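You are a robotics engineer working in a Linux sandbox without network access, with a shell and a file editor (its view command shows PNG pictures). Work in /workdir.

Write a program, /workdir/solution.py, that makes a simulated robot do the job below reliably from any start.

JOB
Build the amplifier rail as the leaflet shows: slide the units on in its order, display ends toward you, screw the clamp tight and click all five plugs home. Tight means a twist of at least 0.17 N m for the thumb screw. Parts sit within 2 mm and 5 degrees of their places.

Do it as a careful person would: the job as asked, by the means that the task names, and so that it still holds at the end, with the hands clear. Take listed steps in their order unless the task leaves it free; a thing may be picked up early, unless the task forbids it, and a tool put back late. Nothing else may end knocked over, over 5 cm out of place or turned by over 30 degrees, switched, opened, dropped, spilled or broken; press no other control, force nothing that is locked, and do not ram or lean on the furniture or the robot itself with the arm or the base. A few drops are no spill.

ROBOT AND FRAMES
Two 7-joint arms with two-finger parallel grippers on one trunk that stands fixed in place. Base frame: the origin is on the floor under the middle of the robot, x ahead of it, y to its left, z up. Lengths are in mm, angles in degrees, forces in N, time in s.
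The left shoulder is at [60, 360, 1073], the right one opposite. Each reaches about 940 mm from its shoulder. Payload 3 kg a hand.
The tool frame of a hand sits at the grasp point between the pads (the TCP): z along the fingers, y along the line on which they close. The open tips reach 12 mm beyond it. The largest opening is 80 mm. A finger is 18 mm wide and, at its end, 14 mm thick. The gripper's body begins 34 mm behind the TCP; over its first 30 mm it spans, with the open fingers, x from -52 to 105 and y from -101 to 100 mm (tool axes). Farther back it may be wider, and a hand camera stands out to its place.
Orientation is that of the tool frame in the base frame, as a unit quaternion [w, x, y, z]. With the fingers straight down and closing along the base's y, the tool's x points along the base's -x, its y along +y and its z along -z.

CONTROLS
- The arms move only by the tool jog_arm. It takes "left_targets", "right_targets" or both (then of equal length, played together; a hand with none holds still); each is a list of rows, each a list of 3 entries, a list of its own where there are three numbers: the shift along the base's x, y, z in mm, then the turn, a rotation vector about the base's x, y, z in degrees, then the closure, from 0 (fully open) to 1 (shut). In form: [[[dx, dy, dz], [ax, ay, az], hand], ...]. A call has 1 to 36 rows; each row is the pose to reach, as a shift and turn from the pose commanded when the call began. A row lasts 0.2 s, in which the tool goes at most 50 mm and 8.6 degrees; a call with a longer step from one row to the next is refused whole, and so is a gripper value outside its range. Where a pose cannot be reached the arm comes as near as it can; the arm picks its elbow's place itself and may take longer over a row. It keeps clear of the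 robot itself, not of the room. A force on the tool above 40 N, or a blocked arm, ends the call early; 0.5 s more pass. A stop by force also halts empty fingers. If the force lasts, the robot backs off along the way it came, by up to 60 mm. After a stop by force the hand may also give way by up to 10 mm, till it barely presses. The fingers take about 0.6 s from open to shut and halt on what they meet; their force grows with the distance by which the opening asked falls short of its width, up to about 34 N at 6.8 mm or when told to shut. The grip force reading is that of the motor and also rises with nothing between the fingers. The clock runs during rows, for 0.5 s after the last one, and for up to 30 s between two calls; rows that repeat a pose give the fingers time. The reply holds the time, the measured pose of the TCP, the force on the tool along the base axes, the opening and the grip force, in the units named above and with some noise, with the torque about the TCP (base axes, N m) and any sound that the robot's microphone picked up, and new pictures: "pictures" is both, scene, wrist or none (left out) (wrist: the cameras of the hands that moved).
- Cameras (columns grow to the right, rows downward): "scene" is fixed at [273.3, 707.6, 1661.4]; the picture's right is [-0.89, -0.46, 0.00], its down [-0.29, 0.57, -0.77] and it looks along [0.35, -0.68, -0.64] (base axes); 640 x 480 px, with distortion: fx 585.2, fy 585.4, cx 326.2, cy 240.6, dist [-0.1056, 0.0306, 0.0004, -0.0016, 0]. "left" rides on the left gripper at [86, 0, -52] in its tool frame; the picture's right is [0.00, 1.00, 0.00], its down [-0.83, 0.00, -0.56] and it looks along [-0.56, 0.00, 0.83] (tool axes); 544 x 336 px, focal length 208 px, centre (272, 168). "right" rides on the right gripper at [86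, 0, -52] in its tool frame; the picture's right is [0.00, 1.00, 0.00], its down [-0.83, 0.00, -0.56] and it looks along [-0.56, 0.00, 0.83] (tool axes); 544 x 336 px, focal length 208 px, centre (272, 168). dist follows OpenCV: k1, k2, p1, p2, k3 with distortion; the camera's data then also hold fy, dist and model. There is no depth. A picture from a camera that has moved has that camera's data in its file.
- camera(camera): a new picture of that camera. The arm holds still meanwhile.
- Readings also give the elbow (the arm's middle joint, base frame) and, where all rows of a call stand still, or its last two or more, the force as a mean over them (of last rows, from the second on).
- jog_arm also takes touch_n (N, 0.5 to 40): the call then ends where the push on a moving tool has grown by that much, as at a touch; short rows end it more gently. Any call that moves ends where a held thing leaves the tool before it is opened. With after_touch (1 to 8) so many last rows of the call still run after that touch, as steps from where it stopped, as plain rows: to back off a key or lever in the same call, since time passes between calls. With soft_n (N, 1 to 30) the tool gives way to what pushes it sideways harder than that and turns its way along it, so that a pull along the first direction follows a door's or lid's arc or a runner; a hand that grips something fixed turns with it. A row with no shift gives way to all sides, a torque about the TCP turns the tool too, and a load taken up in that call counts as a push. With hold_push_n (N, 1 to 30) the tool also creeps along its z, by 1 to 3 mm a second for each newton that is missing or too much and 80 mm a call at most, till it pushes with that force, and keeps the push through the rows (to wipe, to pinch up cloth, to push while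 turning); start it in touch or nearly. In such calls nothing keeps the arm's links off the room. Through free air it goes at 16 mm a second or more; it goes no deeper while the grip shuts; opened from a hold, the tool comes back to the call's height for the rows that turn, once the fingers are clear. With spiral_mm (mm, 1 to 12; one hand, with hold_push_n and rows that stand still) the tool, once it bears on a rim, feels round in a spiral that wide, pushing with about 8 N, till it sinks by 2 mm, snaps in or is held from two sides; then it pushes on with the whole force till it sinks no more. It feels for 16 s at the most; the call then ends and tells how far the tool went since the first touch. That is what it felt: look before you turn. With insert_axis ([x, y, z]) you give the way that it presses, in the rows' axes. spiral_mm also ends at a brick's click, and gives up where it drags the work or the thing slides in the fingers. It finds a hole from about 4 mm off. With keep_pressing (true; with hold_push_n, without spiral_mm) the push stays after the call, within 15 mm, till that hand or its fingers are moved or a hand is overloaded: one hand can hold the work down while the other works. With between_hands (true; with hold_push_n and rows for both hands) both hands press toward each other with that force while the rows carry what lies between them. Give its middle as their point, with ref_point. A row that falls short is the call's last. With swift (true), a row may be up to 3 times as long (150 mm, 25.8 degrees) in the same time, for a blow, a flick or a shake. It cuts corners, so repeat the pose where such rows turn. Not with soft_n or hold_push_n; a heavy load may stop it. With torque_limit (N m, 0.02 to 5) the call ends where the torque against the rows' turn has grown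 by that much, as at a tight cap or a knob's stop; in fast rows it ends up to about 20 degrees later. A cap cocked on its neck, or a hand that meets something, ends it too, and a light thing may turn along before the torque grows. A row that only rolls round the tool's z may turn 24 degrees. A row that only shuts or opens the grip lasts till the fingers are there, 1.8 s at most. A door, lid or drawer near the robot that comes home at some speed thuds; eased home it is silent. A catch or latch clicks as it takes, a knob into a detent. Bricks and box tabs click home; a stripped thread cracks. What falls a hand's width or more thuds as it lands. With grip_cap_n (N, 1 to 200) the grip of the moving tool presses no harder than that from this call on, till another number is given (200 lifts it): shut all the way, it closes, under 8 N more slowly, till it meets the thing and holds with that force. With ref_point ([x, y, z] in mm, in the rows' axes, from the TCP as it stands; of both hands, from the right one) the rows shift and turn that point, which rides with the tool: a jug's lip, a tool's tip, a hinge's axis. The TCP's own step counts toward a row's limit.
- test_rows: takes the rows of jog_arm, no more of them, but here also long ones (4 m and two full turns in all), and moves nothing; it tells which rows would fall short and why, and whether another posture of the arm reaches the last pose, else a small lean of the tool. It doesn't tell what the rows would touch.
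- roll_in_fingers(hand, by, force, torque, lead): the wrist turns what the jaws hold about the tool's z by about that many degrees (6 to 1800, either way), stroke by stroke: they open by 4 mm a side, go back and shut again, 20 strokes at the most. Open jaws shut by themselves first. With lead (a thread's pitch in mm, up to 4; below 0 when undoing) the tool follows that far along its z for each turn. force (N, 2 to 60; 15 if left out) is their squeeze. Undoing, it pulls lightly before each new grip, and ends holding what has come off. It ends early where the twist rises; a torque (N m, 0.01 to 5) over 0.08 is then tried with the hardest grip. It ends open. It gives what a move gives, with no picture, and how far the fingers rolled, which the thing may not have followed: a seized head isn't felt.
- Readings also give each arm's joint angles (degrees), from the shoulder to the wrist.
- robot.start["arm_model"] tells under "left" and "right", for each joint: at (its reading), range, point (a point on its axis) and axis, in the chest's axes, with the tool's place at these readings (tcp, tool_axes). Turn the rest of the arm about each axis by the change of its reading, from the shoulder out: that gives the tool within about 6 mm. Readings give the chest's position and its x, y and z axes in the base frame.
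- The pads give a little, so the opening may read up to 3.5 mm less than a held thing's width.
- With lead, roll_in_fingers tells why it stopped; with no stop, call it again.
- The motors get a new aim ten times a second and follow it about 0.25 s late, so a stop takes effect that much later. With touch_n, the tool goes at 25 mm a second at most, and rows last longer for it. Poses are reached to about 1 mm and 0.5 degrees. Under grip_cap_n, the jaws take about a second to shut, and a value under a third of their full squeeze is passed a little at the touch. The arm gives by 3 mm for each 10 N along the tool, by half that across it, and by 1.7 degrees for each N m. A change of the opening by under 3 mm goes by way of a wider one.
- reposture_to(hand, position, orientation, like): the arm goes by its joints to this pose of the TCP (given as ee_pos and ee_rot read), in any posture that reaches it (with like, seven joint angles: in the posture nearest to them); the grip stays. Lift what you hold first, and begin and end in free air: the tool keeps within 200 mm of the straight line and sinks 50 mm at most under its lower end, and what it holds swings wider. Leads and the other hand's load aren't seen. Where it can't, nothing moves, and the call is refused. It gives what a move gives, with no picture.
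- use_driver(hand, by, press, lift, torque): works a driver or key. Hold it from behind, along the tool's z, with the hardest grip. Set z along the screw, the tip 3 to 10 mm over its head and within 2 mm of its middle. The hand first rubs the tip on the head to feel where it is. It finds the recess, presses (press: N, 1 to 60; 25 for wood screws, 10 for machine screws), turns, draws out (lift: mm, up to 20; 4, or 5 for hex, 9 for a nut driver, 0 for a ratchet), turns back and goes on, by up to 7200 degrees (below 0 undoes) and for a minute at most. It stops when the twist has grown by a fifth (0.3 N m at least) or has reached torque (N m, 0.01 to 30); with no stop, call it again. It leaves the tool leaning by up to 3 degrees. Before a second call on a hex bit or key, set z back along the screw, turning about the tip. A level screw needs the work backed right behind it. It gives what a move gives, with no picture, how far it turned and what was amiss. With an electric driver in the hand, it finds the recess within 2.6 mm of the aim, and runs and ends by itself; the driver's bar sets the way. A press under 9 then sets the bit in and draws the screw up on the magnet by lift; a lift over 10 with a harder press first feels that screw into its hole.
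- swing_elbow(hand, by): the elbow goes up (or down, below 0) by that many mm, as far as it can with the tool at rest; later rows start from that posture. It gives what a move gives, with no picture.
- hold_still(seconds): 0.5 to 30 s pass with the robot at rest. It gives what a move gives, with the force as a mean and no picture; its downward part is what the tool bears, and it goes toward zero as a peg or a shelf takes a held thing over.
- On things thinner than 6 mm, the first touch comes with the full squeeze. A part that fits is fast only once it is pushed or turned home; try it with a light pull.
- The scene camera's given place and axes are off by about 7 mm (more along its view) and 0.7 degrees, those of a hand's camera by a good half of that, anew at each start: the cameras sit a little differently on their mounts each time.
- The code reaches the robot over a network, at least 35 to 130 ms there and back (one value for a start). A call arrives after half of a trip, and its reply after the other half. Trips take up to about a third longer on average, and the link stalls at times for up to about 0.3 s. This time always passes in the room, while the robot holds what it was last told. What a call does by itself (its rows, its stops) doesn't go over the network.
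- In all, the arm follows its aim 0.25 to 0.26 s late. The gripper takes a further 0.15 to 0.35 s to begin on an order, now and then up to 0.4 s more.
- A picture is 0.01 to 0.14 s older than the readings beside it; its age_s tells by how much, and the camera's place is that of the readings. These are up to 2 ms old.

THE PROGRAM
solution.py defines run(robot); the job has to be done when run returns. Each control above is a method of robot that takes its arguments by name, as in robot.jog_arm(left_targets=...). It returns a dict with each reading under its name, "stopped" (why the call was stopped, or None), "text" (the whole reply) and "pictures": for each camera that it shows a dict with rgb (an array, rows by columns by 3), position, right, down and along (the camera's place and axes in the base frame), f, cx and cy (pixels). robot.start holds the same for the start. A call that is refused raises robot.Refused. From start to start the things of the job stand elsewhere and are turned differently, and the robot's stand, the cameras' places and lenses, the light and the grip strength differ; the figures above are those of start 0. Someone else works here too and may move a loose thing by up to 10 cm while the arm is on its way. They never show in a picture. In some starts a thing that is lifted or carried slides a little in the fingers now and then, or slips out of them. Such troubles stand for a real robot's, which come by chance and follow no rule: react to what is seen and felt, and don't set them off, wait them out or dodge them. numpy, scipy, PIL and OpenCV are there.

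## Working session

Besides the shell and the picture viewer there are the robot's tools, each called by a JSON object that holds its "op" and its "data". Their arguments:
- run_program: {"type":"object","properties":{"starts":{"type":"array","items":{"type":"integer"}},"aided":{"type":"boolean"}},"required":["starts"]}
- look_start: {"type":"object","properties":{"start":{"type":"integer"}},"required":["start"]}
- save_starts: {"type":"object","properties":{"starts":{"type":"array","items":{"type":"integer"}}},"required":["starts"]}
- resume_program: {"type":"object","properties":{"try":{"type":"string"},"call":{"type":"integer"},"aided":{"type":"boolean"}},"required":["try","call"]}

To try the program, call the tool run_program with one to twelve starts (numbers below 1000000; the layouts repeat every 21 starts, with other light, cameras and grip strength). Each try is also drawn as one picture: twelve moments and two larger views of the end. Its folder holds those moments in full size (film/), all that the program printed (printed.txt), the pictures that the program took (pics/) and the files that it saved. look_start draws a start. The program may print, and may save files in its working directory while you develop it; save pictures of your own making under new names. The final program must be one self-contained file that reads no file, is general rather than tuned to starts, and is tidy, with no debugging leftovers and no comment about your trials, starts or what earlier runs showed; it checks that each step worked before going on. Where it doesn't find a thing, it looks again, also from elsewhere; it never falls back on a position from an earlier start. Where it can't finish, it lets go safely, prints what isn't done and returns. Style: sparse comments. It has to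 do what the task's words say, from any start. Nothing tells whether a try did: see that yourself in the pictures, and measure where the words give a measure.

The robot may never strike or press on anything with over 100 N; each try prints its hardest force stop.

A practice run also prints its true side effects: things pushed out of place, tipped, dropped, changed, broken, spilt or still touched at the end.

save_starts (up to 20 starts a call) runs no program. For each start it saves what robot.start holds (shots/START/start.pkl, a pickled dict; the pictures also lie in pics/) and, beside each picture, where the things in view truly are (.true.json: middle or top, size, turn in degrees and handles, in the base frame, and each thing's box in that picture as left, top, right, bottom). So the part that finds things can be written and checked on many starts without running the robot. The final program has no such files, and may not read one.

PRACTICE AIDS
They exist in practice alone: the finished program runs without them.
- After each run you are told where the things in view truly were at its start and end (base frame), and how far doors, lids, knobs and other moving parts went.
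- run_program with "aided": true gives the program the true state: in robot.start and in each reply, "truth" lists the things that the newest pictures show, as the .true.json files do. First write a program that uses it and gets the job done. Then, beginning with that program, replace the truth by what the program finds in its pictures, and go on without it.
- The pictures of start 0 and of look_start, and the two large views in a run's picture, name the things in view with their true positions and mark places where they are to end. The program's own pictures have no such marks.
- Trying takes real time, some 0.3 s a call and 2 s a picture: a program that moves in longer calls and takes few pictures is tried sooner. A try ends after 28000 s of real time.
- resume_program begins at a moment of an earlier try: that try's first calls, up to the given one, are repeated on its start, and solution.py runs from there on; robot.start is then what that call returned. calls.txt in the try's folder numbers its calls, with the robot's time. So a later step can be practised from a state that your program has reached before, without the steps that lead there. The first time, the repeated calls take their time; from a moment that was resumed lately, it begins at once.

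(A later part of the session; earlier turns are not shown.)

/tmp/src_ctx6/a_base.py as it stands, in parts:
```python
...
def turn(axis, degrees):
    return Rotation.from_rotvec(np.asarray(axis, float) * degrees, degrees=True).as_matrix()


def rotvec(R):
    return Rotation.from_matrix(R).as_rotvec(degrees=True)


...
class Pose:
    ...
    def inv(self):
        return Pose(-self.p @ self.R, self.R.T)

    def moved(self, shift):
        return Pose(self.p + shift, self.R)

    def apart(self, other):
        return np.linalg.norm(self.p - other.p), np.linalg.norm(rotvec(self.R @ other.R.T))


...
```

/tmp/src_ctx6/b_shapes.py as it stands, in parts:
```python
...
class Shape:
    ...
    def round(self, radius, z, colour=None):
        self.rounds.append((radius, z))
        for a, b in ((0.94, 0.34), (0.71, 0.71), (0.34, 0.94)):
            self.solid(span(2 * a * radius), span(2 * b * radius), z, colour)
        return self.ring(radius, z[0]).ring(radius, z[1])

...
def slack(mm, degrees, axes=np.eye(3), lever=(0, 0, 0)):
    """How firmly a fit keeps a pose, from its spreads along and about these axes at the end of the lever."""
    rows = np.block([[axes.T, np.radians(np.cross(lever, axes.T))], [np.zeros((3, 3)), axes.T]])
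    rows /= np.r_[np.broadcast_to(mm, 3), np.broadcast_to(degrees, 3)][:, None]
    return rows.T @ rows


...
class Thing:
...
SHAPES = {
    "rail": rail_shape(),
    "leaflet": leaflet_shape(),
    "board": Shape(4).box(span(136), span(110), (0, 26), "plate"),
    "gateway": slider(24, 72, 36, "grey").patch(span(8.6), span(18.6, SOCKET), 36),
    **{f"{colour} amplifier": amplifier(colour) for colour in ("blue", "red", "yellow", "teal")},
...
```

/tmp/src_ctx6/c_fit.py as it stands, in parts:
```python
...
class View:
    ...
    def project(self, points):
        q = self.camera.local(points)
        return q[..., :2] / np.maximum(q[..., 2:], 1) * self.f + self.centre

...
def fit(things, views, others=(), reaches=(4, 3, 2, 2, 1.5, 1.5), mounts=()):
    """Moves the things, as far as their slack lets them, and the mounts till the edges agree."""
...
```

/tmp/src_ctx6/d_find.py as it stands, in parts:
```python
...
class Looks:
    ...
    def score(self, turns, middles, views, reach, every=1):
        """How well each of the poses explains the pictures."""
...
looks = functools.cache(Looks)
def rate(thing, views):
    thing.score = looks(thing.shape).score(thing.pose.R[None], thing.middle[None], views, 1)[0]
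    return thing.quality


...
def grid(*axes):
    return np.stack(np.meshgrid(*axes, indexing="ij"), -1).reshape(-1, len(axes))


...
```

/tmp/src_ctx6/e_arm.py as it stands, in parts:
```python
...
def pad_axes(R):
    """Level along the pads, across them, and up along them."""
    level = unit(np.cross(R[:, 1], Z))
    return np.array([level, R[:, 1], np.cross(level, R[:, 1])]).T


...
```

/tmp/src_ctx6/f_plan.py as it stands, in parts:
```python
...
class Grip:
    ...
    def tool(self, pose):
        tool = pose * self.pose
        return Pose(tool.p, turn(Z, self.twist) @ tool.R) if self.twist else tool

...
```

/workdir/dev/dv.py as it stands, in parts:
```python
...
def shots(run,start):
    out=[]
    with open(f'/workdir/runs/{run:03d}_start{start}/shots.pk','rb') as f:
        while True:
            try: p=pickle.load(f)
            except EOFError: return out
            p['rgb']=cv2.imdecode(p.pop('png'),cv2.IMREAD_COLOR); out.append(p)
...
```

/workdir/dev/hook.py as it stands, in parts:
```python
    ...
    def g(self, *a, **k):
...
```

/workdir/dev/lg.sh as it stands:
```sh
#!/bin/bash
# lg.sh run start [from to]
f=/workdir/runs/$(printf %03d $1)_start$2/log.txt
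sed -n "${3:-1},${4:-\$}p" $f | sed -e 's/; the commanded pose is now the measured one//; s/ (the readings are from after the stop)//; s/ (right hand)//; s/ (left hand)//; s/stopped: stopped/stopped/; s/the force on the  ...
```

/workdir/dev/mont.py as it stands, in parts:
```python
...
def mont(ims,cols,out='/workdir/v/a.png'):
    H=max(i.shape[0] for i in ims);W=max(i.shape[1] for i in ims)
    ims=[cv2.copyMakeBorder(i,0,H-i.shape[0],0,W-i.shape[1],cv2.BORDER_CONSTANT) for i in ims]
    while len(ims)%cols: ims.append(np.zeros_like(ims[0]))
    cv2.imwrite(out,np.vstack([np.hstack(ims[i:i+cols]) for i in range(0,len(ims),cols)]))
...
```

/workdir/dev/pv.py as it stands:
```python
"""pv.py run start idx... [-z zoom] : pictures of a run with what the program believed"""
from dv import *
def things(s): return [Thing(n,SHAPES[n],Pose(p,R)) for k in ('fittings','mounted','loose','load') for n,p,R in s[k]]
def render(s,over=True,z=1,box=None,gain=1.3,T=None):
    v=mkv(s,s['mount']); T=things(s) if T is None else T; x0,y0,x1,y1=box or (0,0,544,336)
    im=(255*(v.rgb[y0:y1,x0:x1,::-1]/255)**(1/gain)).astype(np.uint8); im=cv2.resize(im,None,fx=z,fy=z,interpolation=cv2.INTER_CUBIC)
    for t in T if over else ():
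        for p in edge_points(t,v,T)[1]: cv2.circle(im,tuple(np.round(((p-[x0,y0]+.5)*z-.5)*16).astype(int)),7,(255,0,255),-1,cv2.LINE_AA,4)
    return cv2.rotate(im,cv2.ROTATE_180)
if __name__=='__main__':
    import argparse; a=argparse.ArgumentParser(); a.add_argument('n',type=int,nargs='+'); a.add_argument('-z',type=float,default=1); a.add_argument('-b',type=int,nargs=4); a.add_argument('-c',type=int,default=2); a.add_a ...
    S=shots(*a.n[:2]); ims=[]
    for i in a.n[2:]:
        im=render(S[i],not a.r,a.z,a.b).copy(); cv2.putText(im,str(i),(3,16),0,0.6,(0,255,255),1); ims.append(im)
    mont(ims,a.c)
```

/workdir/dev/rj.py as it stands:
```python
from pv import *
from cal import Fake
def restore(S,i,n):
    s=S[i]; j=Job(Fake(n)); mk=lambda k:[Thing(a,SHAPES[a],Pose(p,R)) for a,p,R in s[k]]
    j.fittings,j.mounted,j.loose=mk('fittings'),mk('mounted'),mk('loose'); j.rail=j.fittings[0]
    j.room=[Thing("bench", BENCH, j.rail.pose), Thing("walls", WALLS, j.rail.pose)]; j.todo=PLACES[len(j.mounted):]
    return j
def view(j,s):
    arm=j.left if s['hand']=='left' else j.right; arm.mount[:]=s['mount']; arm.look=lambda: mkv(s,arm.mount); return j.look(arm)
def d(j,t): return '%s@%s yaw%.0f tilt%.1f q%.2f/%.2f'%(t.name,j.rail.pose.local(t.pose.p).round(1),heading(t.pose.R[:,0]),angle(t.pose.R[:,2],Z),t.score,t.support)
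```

```bash
cd /workdir/dev; cat > t19.py <<'E'
from rj import *
import time
def held(part, tool, view, others):
    pose, axes = part.pose, pad_axes(tool.R)
    slides = grid(np.arange(-6, 7, 2), np.arange(-24, 3, 1.5), np.arange(-21, 22, 3))
    turns = turn(slides[:, 2:] * axes[:, 1], 1)
    middles = tool.p + turns @ (part.middle - tool.p) + slides[:, :2] @ axes[:, [0, 2]].T
    i = (looks(part.shape).score(turns @ pose.R, middles, [view], 2) - np.abs(slides) @ [0.008, 0.002, 0.002]).argmax()
    slid = Pose(middles[i] - turns[i] @ pose.R @ part.shape.middle, turns[i] @ pose.R)
    guesses = [Thing(part.name, part.shape, start, slack([mm, 1, 3], [0.5, 5, 0.5], axes, tool.p - start.p))
               for start, mm in ((pose, 0.1), (pose, 3), (slid, 1))]
    for guess in guesses:
        fit([guess], [view], others, (6, 4, 3, 2, 2, 1.5) if guess.pose is pose else (3, 2, 2, 1.5))
        rate(guess, [view])
    return guesses, slides[i]
if __name__=='__main__':
 for run,st in ((27,28),(27,48),(27,50),(27,23),(27,30),(26,22),(26,31),(26,27),(26,29)):
  S=shots(run,st); n=0
  for i,s in enumerate(S):
    if s['name']!='check_hold': continue
    j=restore(S,i,st); v=view(j,s); nme,p,R=s['load'][0]; part=Thing(nme,SHAPES[nme],Pose(p,R)); tool=Pose(s['tcp'],s['R']); t0=time.time()
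    G,sl=held(part,tool,v,j.things); ax=pad_axes(tool.R); n+=1
    def dd(g):
        rel=g.pose*part.pose.inv(); return '%s t%.0f q%.2f/%.2f'%(((rel(tool.p)-tool.p)@ax).round(1),rotvec(rel.R)@ax[:,1],g.score,g.support)
    b=G[1] if G[1].support>G[0].support+.12 else G[0]
    if G[2].quality>b.quality+.06 or b.quality<.9: print(st,i,nme[:8],' | '.join(map(dd,G)),sl,'%.1fs'%(time.time()-t0))
  print('--',st,n)
E
python t19.py
```

```text
28 17 white pl [ 0.   0.8 -0.1] t-0 q0.42/0.50 | [ 0.6  0.8 -0.3] t-0 q0.42/0.51 | [6.2 0.6 1.8] t15 q0.50/0.57 [ 6.   1.5 15. ] 0.4s
28 28 white pl [ 0.   0.8 -0.6] t-2 q0.61/0.62 | [ 1.3  0.7 -1.3] t-1 q0.63/0.68 | [ 1.8  0.7 -1.6] t-0 q0.63/0.68 [ 2.  -1.5  0. ] 0.2s
28 32 gateway [ 0.   0.6 -0.7] t0 q0.31/0.45 | [ 0.2  0.6 -0.7] t0 q0.31/0.45 | [-2.   0.3 -0.2] t-0 q0.30/0.36 [-2.  0.  0.] 0.4s
28 34 gateway [ 0.   0.5 -0.8] t-2 q0.11/0.23 | [ 0.7  0.8 -1.1] t-2 q0.13/0.27 | [  1.4   0.8 -15.7] t0 q0.32/0.63 [  2.  -16.5   0. ] 0.2s
-- 28 5
48 19 white pl [ 0.  -1.  -0.1] t-1 q0.44/0.46 | [ 1.7 -0.8 -1.2] t-2 q0.48/0.55 | [ 5.7 -0.2 -4.1] t-5 q0.52/0.47 [ 6.  -4.5 -6. ] 0.2s
48 24 blue amp [ 0.  -0.7 -0.2] t-1 q0.92/0.61 | [ 0.8 -0.9 -0.6] t-0 q0.97/0.70 | [ 0.7 -0.9 -0.5] t-0 q0.97/0.69 [0. 0. 0.] 0.5s
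48 27 red ampl [ 0.  -0.8 -0.2] t-1 q0.93/0.67 | [ 0.5 -0.8 -0.5] t-1 q0.98/0.74 | [ 0.5 -0.8 -0.4] t-1 q0.98/0.74 [0. 0. 0.] 0.4s
48 46 screw [-0.  -0.5 -2.5] t-0 q0.37/0.51 | [-1.  -1.   1.7] t-0 q0.40/0.50 | [ 0.1 -0.5 -3.5] t1 q0.39/0.51 [ 0. -3.  3.] 0.2s
48 53 white pl [ 0.  -0.1 -0. ] t1 q0.24/0.58 | [ 0.8 -0.1 -0.2] t1 q0.25/0.61 | [-0.2 -0.   1.3] t4 q0.26/0.55 [0.  1.5 6. ] 0.2s
48 60 white pl [-0.  -0.9 -0.3] t-1 q0.38/0.65 | [-0.1 -0.9 -0.4] t-1 q0.39/0.66 | [-3.8 -0.9 -3. ] t-16 q0.52/0.81 [ -4.  -3. -15.] 0.2s
48 62 white pl [-0.  -0.6 -0.4] t1 q0.42/0.34 | [-0.4 -0.6 -0.1] t1 q0.42/0.35 | [-0.  -0.2 -1.7] t-23 q0.54/0.30 [  0.   -1.5 -21. ] 0.2s
48 63 white pl [-0.  -0.4  0.4] t4 q0.11/0.30 | [-2.  -0.3  0.9] t-0 q0.15/0.34 | [ -0.  -0. -24.] t-3 q0.46/0.00 [  0. -24.  -3.] 0.2s
48 73 white pl [ 0.  -1.2 -0.2] t0 q0.41/0.55 | [ 1.4 -1.  -0.8] t1 q0.40/0.60 | [ 3.8 -0.7 -1.7] t-0 q0.50/0.57 [ 4.  -1.5 -3. ] 0.2s
48 74 white pl [ 0.  0. -0.] t0 q0.04/0.54 | [ 1.5  0.2 -0.6] t-0 q0.09/0.61 | [ -0.   0. -21.] t-3 q0.48/0.00 [  0. -21.  -3.] 0.2s
48 97 white pl [-0.  -0.7  0.1] t3 q0.25/0.45 | [ 1.4 -0.9 -0.7] t2 q0.21/0.48 | [ -2.   -0.  -22.5] t-12 q0.52/0.00 [ -2.  -22.5 -12. ] 0.2s
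48 104 white pl [ 0.  -0.1 -0.3] t1 q0.28/0.58 | [ 1.4 -0.1 -1.1] t0 q0.30/0.64 | [ 2.  -0.1 -1.4] t1 q0.29/0.65 [ 2.  -1.5  0. ] 0.2s
48 107 white pl [-0.   0.  -0.3] t2 q0.36/0.47 | [ 1.  0. -1.] t2 q0.38/0.50 | [ 2.1  0.2 -1.7] t2 q0.38/0.48 [ 2.  -1.5  0. ] 0.2s
-- 48 29
50 17 gateway [ 0.  -0.4  0.2] t-2 q0.18/0.37 | [ 2.8 -1.6 -1.3] t0 q0.32/0.52 | [ 5.2 -0.3 -3.1] t6 q0.35/0.67 [ 4. -3.  6.] 0.2s
50 38 blue amp [ 0.  -0.4  0.4] t4 q0.62/0.34 | [ 4.2 -1.6 -1.6] t9 q0.73/0.49 | [ 0.9 -1.6 -1.8] t-1 q0.97/0.72 [ 0.  -1.5  0. ] 0.2s
50 59 end unit [ 0.  -0.8  1.9] t-4 q0.38/0.48 | [ 1.7 -0.8  0.9] t-1 q0.40/0.46 | [-2.  -0.2 -1.6] t8 q0.53/0.43 [-2.  -1.5  9. ] 0.2s
50 64 clamp [ 0.  -1.1 -0.9] t1 q0.75/0.58 | [ 2.2 -0.5 -1.9] t0 q0.83/0.69 | [ 2.3 -0.5 -2. ] t0 q0.83/0.68 [ 2.  -1.5  0. ] 0.2s
50 69 screw [ 0.  -0.   0.2] t-1 q0.38/0.63 | [ 3.3 -0.3 -0.1] t2 q0.41/0.69 | [ 2.3 -0.3  0.2] t-1 q0.44/0.64 [ 2.  0. -3.] 0.3s
-- 50 20
23 17 white pl [ 0.  -0.6  0.7] t0 q0.25/0.62 | [ 1.2 -0.5 -0.1] t1 q0.23/0.63 | [-0.1 -0.5 -3.1] t-14 q0.30/0.46 [  0.  -3. -15.] 0.2s
23 72 white pl [ 0.  -0.6  0.2] t2 q0.17/0.53 | [ 1.3 -0.3 -0.5] t1 q0.21/0.55 | [ 6.2 -0.7  0.8] t28 q0.52/0.50 [ 6.   1.5 21. ] 0.2s
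23 74 white pl [ 0.  -0.5  0.2] t-0 q0.20/0.54 | [ 1.6 -0.4 -0.7] t0 q0.21/0.56 | [ 4.1 -0.5  1.2] t22 q0.25/0.35 [ 4.   1.5 21. ] 0.2s
23 76 white pl [-0.  -0.6  0.4] t-2 q0.26/0.48 | [ 0.2 -0.7  0.6] t0 q0.26/0.48 | [-0.  -0.6  0.4] t-2 q0.26/0.48 [ 0.  0. -3.] 0.2s
23 78 white pl [ 0.  -0.4  0.6] t2 q0.22/0.58 | [ 1.  -0.3 -0. ] t2 q0.26/0.63 | [ 0.1 -0.4  0.9] t4 q0.19/0.52 [0.  1.5 3. ] 0.2s
23 80 white pl [ 0.  -0.6  1.2] t1 q0.18/0.59 | [ 1.3 -0.5  0.4] t0 q0.23/0.61 | [ 0.3 -0.6  1. ] t1 q0.22/0.61 [0.  1.5 0. ] 0.2s
23 82 white pl [ 0.  -0.8  1.5] t1 q0.16/0.52 | [ 3.5 -0.5 -0.4] t0 q0.23/0.63 | [ 0.4 -0.7  1.3] t-5 q0.22/0.47 [ 0.   1.5 -6. ] 0.2s
23 84 white pl [ 0.  -0.7  1.3] t-3 q0.16/0.49 | [ 2.2 -0.5  0. ] t-4 q0.23/0.58 | [ 2.5 -0.6  0.6] t1 q0.23/0.66 [2.  1.5 0. ] 0.2s
23 86 white pl [ 0.  -0.6  0.6] t1 q0.18/0.57 | [ 1.5 -0.4 -0.3] t0 q0.24/0.57 | [ 1.7 -0.6  1.7] t19 q0.26/0.45 [ 2.   1.5 21. ] 0.2s
23 88 white pl [ 0.  -0.4  0.7] t1 q0.19/0.58 | [ 0.9 -0.3  0.1] t0 q0.21/0.62 | [-0.1 -0.5  0.9] t2 q0.17/0.53 [0.  1.5 0. ] 0.2s
23 90 white pl [ 0.  -0.6  0.5] t1 q0.21/0.55 | [ 1.1 -0.4 -0.2] t0 q0.24/0.60 | [ 6.2 -0.4  1.3] t28 q0.49/0.52 [ 6.   1.5 21. ] 0.2s
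23 92 white pl [ 0.  -0.6  0.6] t0 q0.21/0.61 | [ 0.9 -0.5  0.1] t0 q0.21/0.62 | [ 0.2 -0.5  0.5] t1 q0.20/0.55 [0.  1.5 0. ] 0.2s
23 94 white pl [ 0.  -0.4  0.2] t1 q0.22/0.56 | [ 1.4 -0.3 -0.6] t-0 q0.25/0.62 | [ 6.2 -0.4  1.1] t27 q0.55/0.55 [ 6.   1.5 21. ] 0.2s
23 96 white pl [ 0.  -0.4 -0.2] t1 q0.20/0.61 | [ 0.2 -0.4 -0.3] t1 q0.20/0.62 | [-0.2 -0.7  1.5] t8 q0.25/0.48 [0.  1.5 6. ] 0.2s
23 98 white pl [ 0.  -0.4  0.2] t0 q0.21/0.49 | [ 0.1 -0.4  0.1] t0 q0.21/0.49 | [ 4.1 -0.4  1.5] t27 q0.50/0.50 [ 4.   1.5 21. ] 0.2s
23 100 white pl [ 0.  -0.5  0.1] t1 q0.21/0.59 | [ 1.2 -0.3 -0.5] t0 q0.23/0.64 | [ 4.2 -0.4  1.1] t23 q0.31/0.38 [ 4.   1.5 21. ] 0.2s
23 102 white pl [ 0.  -0.5  0.4] t1 q0.22/0.51 | [ 1.8 -0.4 -0.6] t1 q0.23/0.59 | [ 6.1 -0.2  1.3] t27 q0.54/0.55 [ 6.   1.5 21. ] 0.2s
23 134 screw [ 0.  -0.4  0.9] t-1 q0.41/0.56 | [ 0.5 -0.3 -0. ] t-0 q0.42/0.60 | [ 0.4 -0.2 -0.2] t2 q0.47/0.58 [0. 0. 3.] 0.3s
23 135 screw [ 0.  -0.   0.1] t-0 q0.36/0.57 | [ 0.3  0.1 -0.5] t-0 q0.37/0.58 | [ 0.3  0.  -0.5] t1 q0.42/0.58 [0. 0. 3.] 0.3s
-- 23 33
30 19 screw [ 0.   0.  -0.2] t-1 q0.31/0.54 | [ 1.5  0.  -1. ] t-2 q0.31/0.57 | [ 0.5  0.  -0.5] t-1 q0.31/0.56 [0. 0. 0.] 0.2s
30 23 white pl [ 0.  -0.  -0.4] t1 q0.18/0.50 | [ 1.2  0.1 -1. ] t0 q0.20/0.48 | [ 0.2  0.  -0.5] t1 q0.18/0.49 [0. 0. 0.] 0.2s
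30 25 gateway [ 0.  -0.1 -0.4] t1 q0.43/0.73 | [ 0.4 -0.  -0.6] t1 q0.45/0.77 | [ 0.4 -0.  -0.5] t1 q0.45/0.77 [0. 0. 0.] 0.2s
30 31 red ampl [ 0.  -0.1  0.3] t-0 q0.93/0.71 | [ 1.3 -0.2 -0.5] t1 q0.98/0.75 | [ 1.  -0.3 -0.3] t0 q0.98/0.75 [0. 0. 0.] 0.3s
30 57 white pl [-0.  -0.   0.1] t1 q0.45/0.57 | [ 2.4  0.  -1. ] t2 q0.49/0.69 | [ 2.1  0.  -0.3] t-2 q0.51/0.68 [ 2.  0. -3.] 0.2s
30 62 yellow a [ 0.  -0.   0.2] t-0 q0.92/0.68 | [ 1.  -0.  -0.3] t1 q0.98/0.76 | [ 0.7 -0.1 -0.2] t0 q0.95/0.75 [0. 0. 0.] 0.3s
30 65 teal amp [ 0.  -0.2  0.2] t-0 q0.96/0.71 | [ 1.  -0.2 -0.4] t0 q0.96/0.78 | [ 0.8 -0.2 -0.3] t0 q0.97/0.77 [0. 0. 0.] 0.3s
30 68 end unit [0.  0.2 0.1] t0 q0.88/0.64 | [ 0.9  0.  -0.4] t1 q0.88/0.72 | [ 0.8  0.  -0.4] t1 q0.88/0.71 [0. 0. 0.] 0.3s
30 72 clamp [ 0.  -0.6  0.7] t1 q0.72/0.69 | [ 1.6 -0.1 -0.3] t1 q0.77/0.79 | [ 2.6  0.1 -0.9] t1 q0.73/0.77 [ 4.  -1.5  3. ] 0.2s
30 75 screw [ 0.  -0.1  0.4] t-4 q0.58/0.70 | [ 3.  -0.1  0.1] t-1 q0.45/0.80 | [ 1.  -0.1  0.6] t-5 q0.60/0.75 [ 0.  0. -6.] 0.2s
30 81 white pl [ 0.  -0.1 -1. ] t-3 q0.27/0.69 | [ 1.4 -0.1 -0.6] t-2 q0.29/0.78 | [-0.5 -0.1 -2.6] t-14 q0.55/0.85 [  0.  -3. -15.] 0.2s
30 83 white pl [-0.  -0.1 -0.5] t5 q0.55/0.47 | [ 0.6 -0.1 -1. ] t6 q0.55/0.50 | [-1.3 -0.1 -1. ] t-2 q0.59/0.64 [-2.  0.  0.] 0.2s
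30 84 white pl [ 0. -0.  0.] t1 q0.52/0.43 | [ 1.5 -0.1 -0.8] t4 q0.53/0.47 | [ 0.2  0.  -1.7] t-6 q0.58/0.64 [ 0.  -1.5 -6. ] 0.2s
30 87 white pl [-0.  -0.1  0.1] t8 q0.33/0.36 | [-0.5 -0.2 -0.2] t5 q0.34/0.36 | [ 2.   0.1 -2.7] t-12 q0.49/0.35 [  2.  -3. -12.] 0.2s
30 88 white pl [-0.  -0.1 -0.8] t4 q-0.06/0.29 | [ 1.1 -0.  -1.3] t4 q-0.07/0.27 | [ -0.   0. -21.] t-3 q0.53/0.00 [  0. -21.  -3.] 0.2s
30 99 white pl [-0.   0.  -0.2] t2 q0.22/0.58 | [ 0.3  0.  -0.4] t2 q0.22/0.58 | [ -2.  -0. -24.] t-18 q0.52/0.00 [ -2. -24. -18.] 0.2s
30 106 white pl [-0.  -0.2 -0.6] t4 q0.40/0.37 | [-0.1 -0.2 -0.6] t4 q0.40/0.37 | [ 0.1 -0.1 -2.6] t-3 q0.56/0.55 [ 0. -3. -6.] 0.2s
30 107 white pl [ 0.  -0.   0.2] t-1 q0.30/0.38 | [ 0.7  0.  -0.3] t-1 q0.31/0.36 | [ 0.1  0.1 -2. ] t-6 q0.31/0.54 [ 0.  -1.5 -9. ] 0.2s
30 111 green pl [ 0.  -0.1 -0.3] t4 q0.64/0.61 | [ 1.  0. -1.] t4 q0.64/0.69 | [ 0.7  0.  -0.8] t4 q0.64/0.68 [0. 0. 0.] 0.2s
-- 30 31
22 17 white pl [0.  0.5 0.2] t-1 q0.28/0.75 | [0.4 0.5 0.1] t-1 q0.31/0.76 | [ 1.8  0.5 -3.1] t13 q0.43/0.71 [ 2. -3. 12.] 0.2s
22 20 white pl [0.  0.5 0.1] t2 q0.21/0.65 | [ 1.8  0.5 -0.9] t1 q0.27/0.71 | [1.8 0.5 1.3] t24 q0.23/0.63 [ 2.   1.5 21. ] 0.2s
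22 60 white pl [-0.   0.3  0.3] t-2 q0.21/0.63 | [-0.6  0.3  0.7] t-2 q0.22/0.63 | [  0.   0. -24.] t-15 q0.53/0.00 [  0. -24. -15.] 0.2s
22 64 white pl [-0.   0.3  0. ] t0 q0.37/0.64 | [-0.6  0.2  0.4] t0 q0.36/0.64 | [ 2.   0.2 -0.9] t29 q0.55/0.71 [ 2.  0. 21.] 0.2s
22 67 white pl [-0.   0.1 -1.5] t5 q0.35/0.48 | [ 1.3  0.  -2.2] t4 q0.39/0.44 | [ 0.1  0.  -3.5] t-6 q0.45/0.44 [ 0. -3. -3.] 0.2s
-- 22 23
31 21 white pl [ 0.  -0.9  0.2] t-1 q0.52/0.60 | [ 1.2 -0.9 -0.5] t-1 q0.52/0.66 | [ 4.6 -0.8 -0.3] t25 q0.68/0.70 [ 4.  0. 21.] 0.2s
31 26 blue amp [ 0.  -1.   0.4] t-0 q0.86/0.60 | [ 0.7 -0.9 -0. ] t0 q0.88/0.68 | [ 0.6 -0.9  0. ] t0 q0.88/0.68 [0. 0. 0.] 0.2s
31 35 teal amp [ 0.  -0.8  0.1] t-0 q0.87/0.66 | [ 0.7 -0.9 -0.2] t1 q0.94/0.70 | [ 0.6 -0.9 -0.1] t1 q0.94/0.70 [0. 0. 0.] 0.2s
31 38 end unit [ 0.  -0.6 -0. ] t-0 q0.65/0.58 | [ 0.7 -0.8 -0.5] t1 q0.69/0.64 | [ 0.6 -0.8 -0.4] t0 q0.69/0.64 [0. 0. 0.] 0.2s
31 48 screw [ 0.  -0.7 -0.7] t-1 q0.29/0.61 | [ 1.  -0.8 -1.3] t-2 q0.31/0.65 | [ 1.6 -0.8 -1.7] t-2 q0.30/0.64 [ 2.  -1.5 -3. ] 0.3s
31 50 screw [ 0.  -0.8 -0.9] t-1 q0.37/0.51 | [ 0.5 -0.7 -1.9] t0 q0.39/0.53 | [ 0.4 -0.7 -1.9] t1 q0.41/0.50 [0. 0. 3.] 0.2s
31 52 screw [ 0.  -0.7 -0.4] t-0 q0.42/0.49 | [ 0.5 -0.7 -1. ] t0 q0.45/0.49 | [ 0.4 -0.7 -0.9] t2 q0.47/0.53 [0. 0. 3.] 0.2s
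31 64 white pl [ 0.  -0.8 -0. ] t1 q0.16/0.60 | [ 0.6 -0.9 -0.3] t1 q0.15/0.58 | [ -0.    0.  -22.5] t-6 q0.50/0.00 [  0.  -22.5  -6. ] 0.2s
31 67 white pl [ 0.  -0.8 -0.2] t-0 q0.45/0.57 | [ 1.3 -0.7 -1.1] t0 q0.49/0.61 | [ 1.7 -0.7 -1.4] t1 q0.49/0.61 [ 2.  -1.5 -3. ] 0.2s
31 68 white pl [ 0.  -0.8 -0. ] t0 q0.28/0.61 | [ 0.4 -0.8 -0.3] t0 q0.29/0.62 | [ 0.3 -0.7 -4. ] t-1 q0.30/0.41 [ 0.  -4.5  0. ] 0.2s
31 72 white pl [0.  0.1 0. ] t0 q0.19/0.56 | [ 0.3  0.1 -0.2] t0 q0.17/0.56 | [ -4.  -0. -24.] t-12 q0.26/0.00 [ -4. -24. -12.] 0.2s
31 73 white pl [0.  0.1 0. ] t-0 q0.24/0.57 | [ 0.4  0.1 -0.2] t-0 q0.24/0.58 | [ 0.   0.1 -0. ] t-0 q0.24/0.58 [0. 0. 0.] 0.2s
31 74 white pl [ 0.   0.1 -0. ] t-0 q0.21/0.58 | [ 0.3  0.1 -0.2] t-0 q0.21/0.60 | [ 0.   0.1 -0. ] t-0 q0.21/0.57 [0. 0. 0.] 0.2s
31 84 green pl [ 0.  -0.5 -0.1] t0 q0.57/0.62 | [ 1.4 -0.6 -1.4] t2 q0.61/0.69 | [ 1.7 -0.6 -1.5] t2 q0.60/0.69 [ 2.  -1.5  0. ] 0.2s
-- 31 29
27 42 yellow a [ 0.   0.1 -0.2] t-1 q0.90/0.64 | [ 1.3  0.3 -0.8] t1 q0.93/0.73 | [ 1.   0.3 -0.6] t0 q0.94/0.72 [0. 0. 0.] 0.2s
-- 27 10
29 17 gateway [-0.  -0.6 -1. ] t0 q0.44/0.60 | [-1.1 -0.1 -0.2] t1 q0.44/0.67 | [-1.  -0.1 -0.3] t1 q0.46/0.67 [ 0.  -1.5  3. ] 0.2s
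29 21 gateway [-0.1 -0.2 -0.2] t1 q0.44/0.67 | [-0.6 -0.2  0.1] t0 q0.46/0.76 | [-0.6 -0.2  0.1] t1 q0.46/0.76 [0. 0. 0.] 0.2s
-- 29 7
```

```bash
cd /workdir/dev; cat > t20.py <<'E'
from t19 import *
ims=[]
for run,st,i in ((27,48,60),(27,30,81),(27,30,84),(26,22,64),(27,23,72),(27,30,106)):
    S=shots(run,st); s=S[i]; j=restore(S,i,st); v=view(j,s); nme,p,R=s['load'][0]; part=Thing(nme,SHAPES[nme],Pose(p,R)); tool=Pose(s['tcp'],s['R'])
    G,sl=held(part,tool,v,j.things); m=v.project(part.middle).astype(int); box=(m[0]-45,m[1]-38,m[0]+45,m[1]+38)
    for T in ([],G[:1],G[2:]):
        im=render(s,True,2.5,box,1.0,T).copy(); cv2.putText(im,'%d/%d'%(st,i),(3,14),0,0.45,(0,255,255),1); ims.append(im)
mont(ims,6)
E
python t20.py
```

```text
(no output)
```

View /workdir/v/a.png

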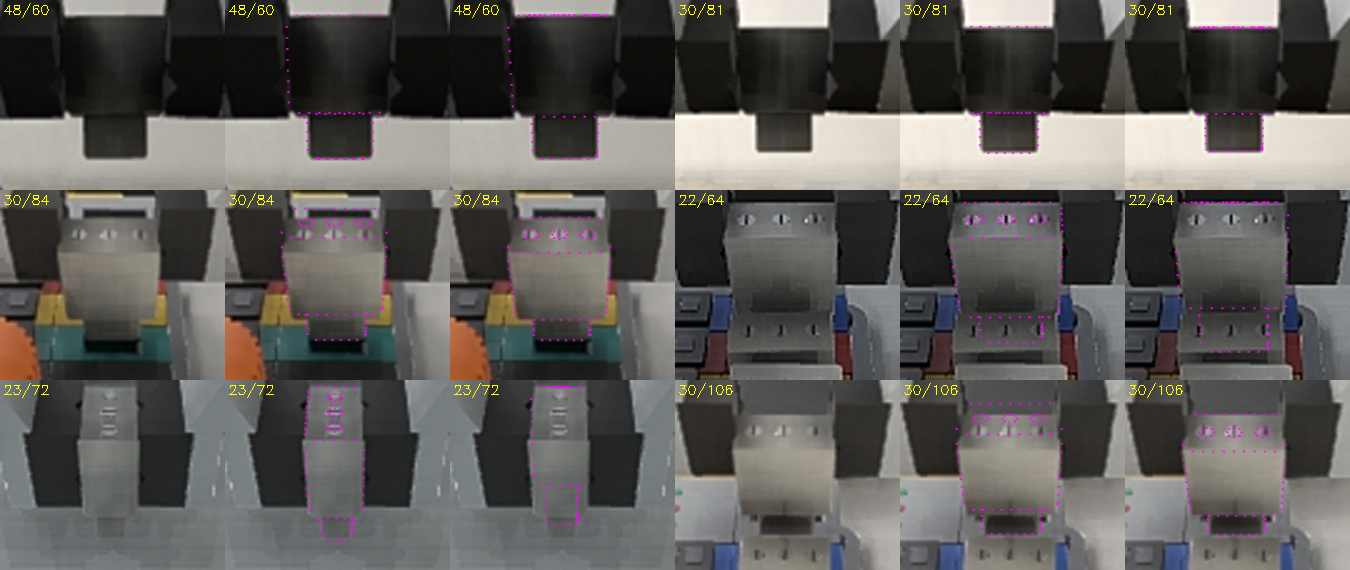

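```bash
cd /workdir/dev; cat > t19.py <<'E'
from rj import *
import time
def fit_held(part, tool, view, others):
    axes = pad_axes(tool.R)
    slides = grid(np.arange(-6, 7, 2), np.arange(-24, 3, 1.5), np.arange(-21, 22, 3))
    turns = turn(slides[:, 2:] * axes[:, 1], 1)
    middles = tool.p + turns @ (part.middle - tool.p) + slides[:, :2] @ axes[:, [0, 2]].T
    turns = turns @ part.pose.R
    i = (looks(part.shape).score(turns, middles, [view], 2) - np.abs(slides) @ [0.01, 0.003, 0.004]).argmax()
    likeliest = Pose(middles[i] - turns[i] @ part.shape.middle, turns[i])
    starts = [(part.pose.moved(-sunk * axes[:, 2]), 0.1) for sunk in (0, 2, 4, 7, 10)] + [(part.pose, 3), (likeliest, 1)]
    guesses = [Thing(part.name, part.shape, pose, slack([mm, 1, 2], [0.5, 5, 0.5], axes, tool.p - pose.p)) for pose, mm in starts]
    for guess in guesses:
        fit([guess], [view], others, (4, 3, 2, 2, 1.5, 1.5))
        change = guess.pose * part.pose.inv()
        along, _, up = np.abs((change(tool.p) - tool.p) @ axes)
        guess.score = (guess.support * min(1, guess.seen / (guesses[0].seen + 1)) ** 0.5
                       - min(0.1 * along, 0.12) - 0.004 * up - 0.005 * change.apart(Pose())[1])
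    return guesses
if __name__=='__main__':
 for run,st in ((27,28),(27,48),(27,50),(27,23),(27,30),(26,22),(26,31),(26,27),(26,29)):
  S=shots(run,st); n=0
  for i,s in enumerate(S):
    if s['name']!='check_hold': continue
    j=restore(S,i,st); v=view(j,s); nme,p,R=s['load'][0]; part=Thing(nme,SHAPES[nme],Pose(p,R)); tool=Pose(s['tcp'],s['R']); t0=time.time()
    G=fit_held(part,tool,v,j.things); ax=pad_axes(tool.R); n+=1
    def dd(g):
        rel=g.pose*part.pose.inv(); return '%s t%.0f s%.2f/%.2f n%d'%(((rel(tool.p)-tool.p)@ax).round(1),rotvec(rel.R)@ax[:,1],g.score,g.support,g.seen)
    b=max(G,key=lambda g:g.score)
    if b.pose.apart(G[0].pose)[0]>.8 or b.support<.45 or b.pose.apart(part.pose)[0]>2: print(st,i,nme[:8],dd(G[0]),'->',G.index(b),dd(b),'%.1fs'%(time.time()-t0))
  print('--',st,n)
E
python t19.py
```

```text
28 30 white pl [-0.   0.9 -1.2] t-2 s0.55/0.57 n71 -> 0 [-0.   0.9 -1.2] t-2 s0.55/0.57 n71 0.4s
28 32 gateway [ 0.   0.6 -0.7] t1 s0.43/0.44 n91 -> 0 [ 0.   0.6 -0.7] t1 s0.43/0.44 n91 0.5s
28 34 gateway [ 0.   0.5 -0.8] t-2 s0.22/0.23 n118 -> 6 [  1.4   0.8 -15.7] t0 s0.44/0.63 n117 0.3s
-- 28 5
48 17 screw [ 0.  -0.9 -0.1] t-1 s0.48/0.49 n188 -> 5 [ 2.4 -0.9 -0.3] t-2 s0.53/0.67 n185 0.7s
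48 30 yellow a [ 0.  -0.2  0.3] t-1 s0.54/0.55 n124 -> 5 [ 1.5 -0.8 -0.5] t-0 s0.58/0.71 n120 0.5s
48 36 end unit [0.  0.1 0.2] t-2 s0.43/0.44 n120 -> 5 [ 1.9 -0.8 -0.8] t0 s0.54/0.67 n119 0.4s
48 46 screw [ 0.  -0.5 -0.1] t1 s0.40/0.41 n84 -> 6 [ 0.  -0.5 -3.4] t1 s0.48/0.50 n85 0.4s
48 62 white pl [-0.  -0.6 -0.4] t1 s0.33/0.34 n84 -> 1 [ 0.  -0.6 -1.9] t-0 s0.39/0.41 n81 0.2s
48 63 white pl [-0.  -0.   0.1] t-0 s0.30/0.30 n76 -> 1 [ 0.  -0.1 -1.5] t-1 s0.40/0.45 n65 0.2s
48 97 white pl [-0.  -0.7  0.1] t3 s0.43/0.44 n63 -> 0 [-0.  -0.7  0.1] t3 s0.43/0.44 n63 0.3s
-- 48 29
50 17 gateway [-0.  -0.5  0.3] t-2 s0.37/0.38 n122 -> 6 [ 5.2 -0.3 -3.1] t6 s0.46/0.67 n106 0.3s
50 19 gateway [ 0.  -0.6 -0.2] t-2 s0.41/0.43 n119 -> 6 [ 2.6 -1.6 -2. ] t0 s0.57/0.73 n112 0.3s
50 29 gateway [ 0.  -0.7 -0.4] t-2 s0.43/0.44 n119 -> 6 [ 2.4 -1.5 -2.2] t-0 s0.58/0.73 n111 0.2s
50 38 blue amp [ 0.  -0.4  0.4] t4 s0.32/0.34 n123 -> 6 [ 0.8 -1.6 -1.8] t-1 s0.61/0.72 n119 0.2s
50 41 red ampl [ 0.  -0.8 -0.6] t-2 s0.54/0.56 n120 -> 6 [ 2.2 -1.6 -1.7] t-0 s0.59/0.72 n120 0.2s
50 44 yellow a [ 0.  -0.7 -0.8] t-2 s0.57/0.58 n120 -> 6 [ 2.  -1.5 -1.8] t-0 s0.58/0.71 n120 0.3s
50 50 teal amp [ 0.  -0.6 -0.6] t-2 s0.53/0.55 n123 -> 5 [ 2.4 -1.5 -1.8] t-0 s0.60/0.74 n119 0.3s
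50 56 teal amp [ 0.  -0.1  0.2] t-4 s0.49/0.51 n124 -> 0 [ 0.  -0.1  0.2] t-4 s0.49/0.51 n124 0.3s
50 59 end unit [-0.  -0.7  0.1] t-0 s0.38/0.39 n32 -> 1 [ 0.  -0.7 -1.7] t-0 s0.42/0.43 n32 0.3s
50 61 end unit [ 0.   0.2 -0.1] t-4 s0.45/0.48 n117 -> 5 [ 4.2 -0.2 -2.3] t-0 s0.51/0.64 n119 0.3s
50 64 clamp [ 0.  -1.1 -0.9] t1 s0.56/0.57 n75 -> 6 [ 2.4 -1.7 -2. ] t0 s0.63/0.77 n75 0.3s
50 68 screw [ 0.1 -1.3  1. ] t-7 s0.53/0.58 n143 -> 5 [ 3.6 -1.5  1.1] t-2 s0.56/0.70 n178 0.4s
-- 50 20
23 19 end unit [ 0.  -1.   0.3] t-0 s0.63/0.63 n118 -> 6 [ 0.9 -0.5 -0.2] t0 s0.67/0.76 n119 0.4s
23 82 white pl [ 0.  -0.7  0.5] t-7 s0.45/0.50 n69 -> 0 [ 0.  -0.7  0.5] t-7 s0.45/0.50 n69 0.3s
23 84 white pl [ 0.  -0.6 -0. ] t2 s0.34/0.35 n70 -> 6 [ 2.4 -0.6  0.7] t1 s0.51/0.64 n70 0.3s
-- 23 33
30 75 screw [ 0.  -0.1  0.2] t-3 s0.68/0.70 n130 -> 5 [ 2.9 -0.1  0.1] t-1 s0.68/0.80 n132 0.4s
30 76 screw [ 0.  -0.1  0.9] t0 s0.52/0.53 n130 -> 2 [-0.  -0.1 -2.9] t1 s0.73/0.75 n144 0.3s
30 81 white pl [ 0.  -0.1 -1. ] t-3 s0.66/0.69 n40 -> 6 [-0.5 -0.1 -2.7] t-14 s0.71/0.84 n63 0.2s
30 83 white pl [-0.  -0.1 -0.5] t5 s0.44/0.46 n86 -> 1 [ 0.  -0.1 -2.2] t-1 s0.64/0.67 n84 0.2s
30 84 white pl [ 0. -0. -0.] t1 s0.42/0.42 n86 -> 1 [ 0.2  0.  -1.7] t-6 s0.58/0.64 n84 0.2s
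30 87 white pl [ 0.  -0.3 -0.1] t-1 s0.30/0.31 n70 -> 2 [-0.  -0.2 -2.8] t0 s0.60/0.64 n66 0.2s
30 88 white pl [ 0.  -0.1  0.4] t-2 s0.32/0.34 n57 -> 1 [ 0.1 -0.  -2.7] t-3 s0.40/0.44 n55 0.2s
30 106 white pl [-0.  -0.2 -0.6] t4 s0.35/0.37 n86 -> 6 [ 0.1 -0.1 -2.6] t-4 s0.49/0.54 n83 0.3s
30 107 white pl [ 0.  -0.   0.2] t-2 s0.36/0.37 n61 -> 1 [ 0.1  0.  -2.2] t-3 s0.49/0.54 n59 0.3s
-- 30 31
22 24 gateway [0.  0.9 0.3] t1 s0.54/0.55 n119 -> 6 [ 1.1  0.5 -0.2] t0 s0.64/0.76 n118 0.3s
22 67 white pl [-0.   0.1 -1. ] t3 s0.42/0.44 n74 -> 1 [ 0.   0.1 -2. ] t-1 s0.52/0.55 n69 0.3s
-- 22 23
31 48 screw [ 0.  -0.7 -0.7] t-1 s0.59/0.60 n181 -> 0 [ 0.  -0.7 -0.7] t-1 s0.59/0.60 n181 0.4s
-- 31 29
27 27 screw [-0.   0.5 -0.3] t-3 s0.61/0.63 n191 -> 1 [ 0.1  0.4 -0.5] t-3 s0.61/0.63 n191 0.4s
27 29 white pl [-0.   0.6  0.3] t4 s0.41/0.44 n67 -> 5 [ 3.1  0.4 -1.4] t3 s0.42/0.57 n66 0.3s
27 31 gateway [ 0.  -0.3  0.1] t1 s0.44/0.45 n118 -> 5 [ 1.9  0.3 -0.7] t0 s0.60/0.73 n118 0.3s
27 35 blue amp [ 0.  -0.3  0.2] t-1 s0.56/0.57 n121 -> 5 [ 2.2  0.4 -0.8] t1 s0.60/0.73 n121 0.3s
27 39 red ampl [ 0.   0.1 -0.1] t-0 s0.64/0.65 n121 -> 5 [ 1.5  0.3 -0.8] t1 s0.65/0.77 n124 0.3s
27 45 teal amp [ 0.  -0.3  0.1] t-2 s0.55/0.57 n124 -> 5 [ 1.9  0.4 -0.7] t-0 s0.58/0.72 n121 0.4s
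27 48 end unit [ 0.  -0.1  0.1] t-1 s0.45/0.46 n118 -> 5 [ 1.8  0.4 -0.8] t0 s0.52/0.66 n116 0.3s
-- 27 10
29 17 gateway [-0.  -0.6 -1. ] t0 s0.59/0.60 n131 -> 1 [-0.   0.4 -1. ] t0 s0.62/0.63 n131 0.3s
29 19 screw [-0.1 -0.1 -0.5] t-3 s0.61/0.64 n165 -> 0 [-0.1 -0.1 -0.5] t-3 s0.61/0.64 n165 0.3s
-- 29 7
```

```bash
cd /workdir/dev; W=210 ./lg.sh 27 30 | grep -n "plug_in green" | head -3; W=210 ./lg.sh 27 30 | awk '/plug_in green/{c++} c==1' | grep -v "pic\|= \[" | head -30; echo; W=210 ./lg.sh 27 48 | awk '/plug_in /{c++} c==2' | grep -v "pic\|= \[" | head -24;  W=210 ./lg.sh 26 31 | grep -E "snap|click" | head
```

```text
575: 1460 plug_in green plug in the gateway
613: 1520 plug_in green plug in the gateway
640: 1572 plug_in green plug in the gateway
 1460 plug_in green plug in the gateway
 1460 hover right green plug@[-255.9 -36.5 12.] yaw-27 tilt0 q0.77/0.66 grip[-5. 0. 23.3] z[0. 0. -1.] w24 3
 1468 seen green plug@[-256.7 -36.4 12.] yaw-27 tilt0 q0.90/0.73
 1468 grasp right green plug@[-256.7 -36.4 12.] yaw-27 tilt0 q0.77/0.66 grip[-5. 0. 23.3] z[0. 0. -1.] w24
 1478 = None w 23.4 F [0.3 -0.2 -0.4] 0s
 1485 = view green plug@[12. 23.7 76.5] yaw-90 tilt2 q0.77/0.61 grip[-5.4 -0.2 23.1] z[0.03 0. -1.] w24 w 23.4 0s
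 1485 = None [725.84 -136.98 739.99] -90.16 0s
 1485 over_hole green plug in the gateway 0
 1488 = view green plug@[13.3 23.7 67.9] yaw-90 tilt4 q0.77/0.61 grip[-5.4 -0.2 23.4] z[-0.03 0. -1.] w24 w 23.4 0s
 1488 = None [725.59 -137.37 739.99] -90.17 0s
 1491 = None load [11.8 23.6 52.9] 0s
 1493 > r [7. 23.5 74.6] load [12.5 23.7 51.3] F [-0.3 -2. -0.5] w 23.4 elbow 130.6 | stopped in row 4: touch
 1493 feel_in 18
 1499 > r [7.2 22.2 66.6] load [12.6 22.6 43.2] F [-0.8 -0.7 1.7] w 23.4 elbow 128.9 | the right tool went since the first touch: [-2.1, -0.2, -6.1] heard: snap stopped in row 3: it sank and bears again, or is 
 1503 = None [725.38 -136.99 739.99] -90.18 0s
 1503 seen_in green plug in the gateway [view]
 1503 = green plug@[12.1 22.7 59.3] yaw-90 tilt1 q0.55/0.44 0s
 1503 !! the green plug in the gateway is not in its place
 1503 recover the green plug in the gateway is not in its place
 1503 views_of [748.01 -149.21 799.29]
 1520 take_stock [view, view, view] [[598.01 898.01]
 [-299.21 0.79]]
 1520 = None 
 rail@[76.4 0. 23.2] yaw-90 tilt0 q0.67/0.78
 leaflet@[122.3 211.8 123.7] yaw-87 tilt30 q0.00/0.46
 board@[-126. 13. 13.] yaw-86 tilt0 q0.69/0.72
 green plug@[13.5 23. 63.2] yaw-91 tilt180 q0.69/0.42 missing [] mounts [-3.29 0.74 -4.39 0.31 0.37 -0.15] [4.4 -2.42 -1.06 0.15 0.57 0.11] 5s
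 1520 seen_in green plug in the gateway [view, view, view]
 1520 = green plug@[13.5 22.6 56.1] yaw-91 tilt2 q0.70/0.62 0s

 833 plug_in white plug in the yellow amplifier
 833 plan_shift white plug@[118.8 -150.5 5.] yaw160 tilt90 q0.00/0.00 3
 833 hover right white plug@[118.8 -150.5 5.] yaw160 tilt90 q0.00/0.00 grip[-11.1 -0. 19.7] z[0.71 -0. -0.71] w18 3
 841 seen white plug@[119.9 -151.3 5.] yaw138 tilt90 q0.78/0.84
 841 !! the white plug lies the other way round
 841 recover the white plug lies the other way round
 840 > r [62.4 24.2 66.2] load [65.6 24.4 42.1] F [-3.7 0. 10.6] w 17.1 elbow 225.5 | heard: snap
 916 > r [49.6 23.9 65.1] load [53.5 23.9 42.1] F [-4.9 -1.5 15.8] w 17.2 elbow 222.1 | heard: snap
 954 > r [37.9 24.3 67.3] load [42.7 24.4 42.7] F [-2.6 -0.1 11.4] w 17.3 elbow 217.8 | heard: snap
 1057 !! the white plug in the blue amplifier does not click home
 1057 recover the white plug in the blue amplifier does not click home
 1120 > r [25.2 23.9 65.9] load [32.7 24. 44.] F [0.3 1.1 0.1] w 17.4 elbow 203.3 | the right tool went since the first touch: [-0.5, -2.2, -7.5] heard: snap stopped in row 3: it sank and bears again, or is hel
 1158 > r [6.9 23.9 65.7] load [11.1 24.5 42.] F [-0.8 2.3 12.8] w 23.2 elbow 196.5 | heard: snap
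```

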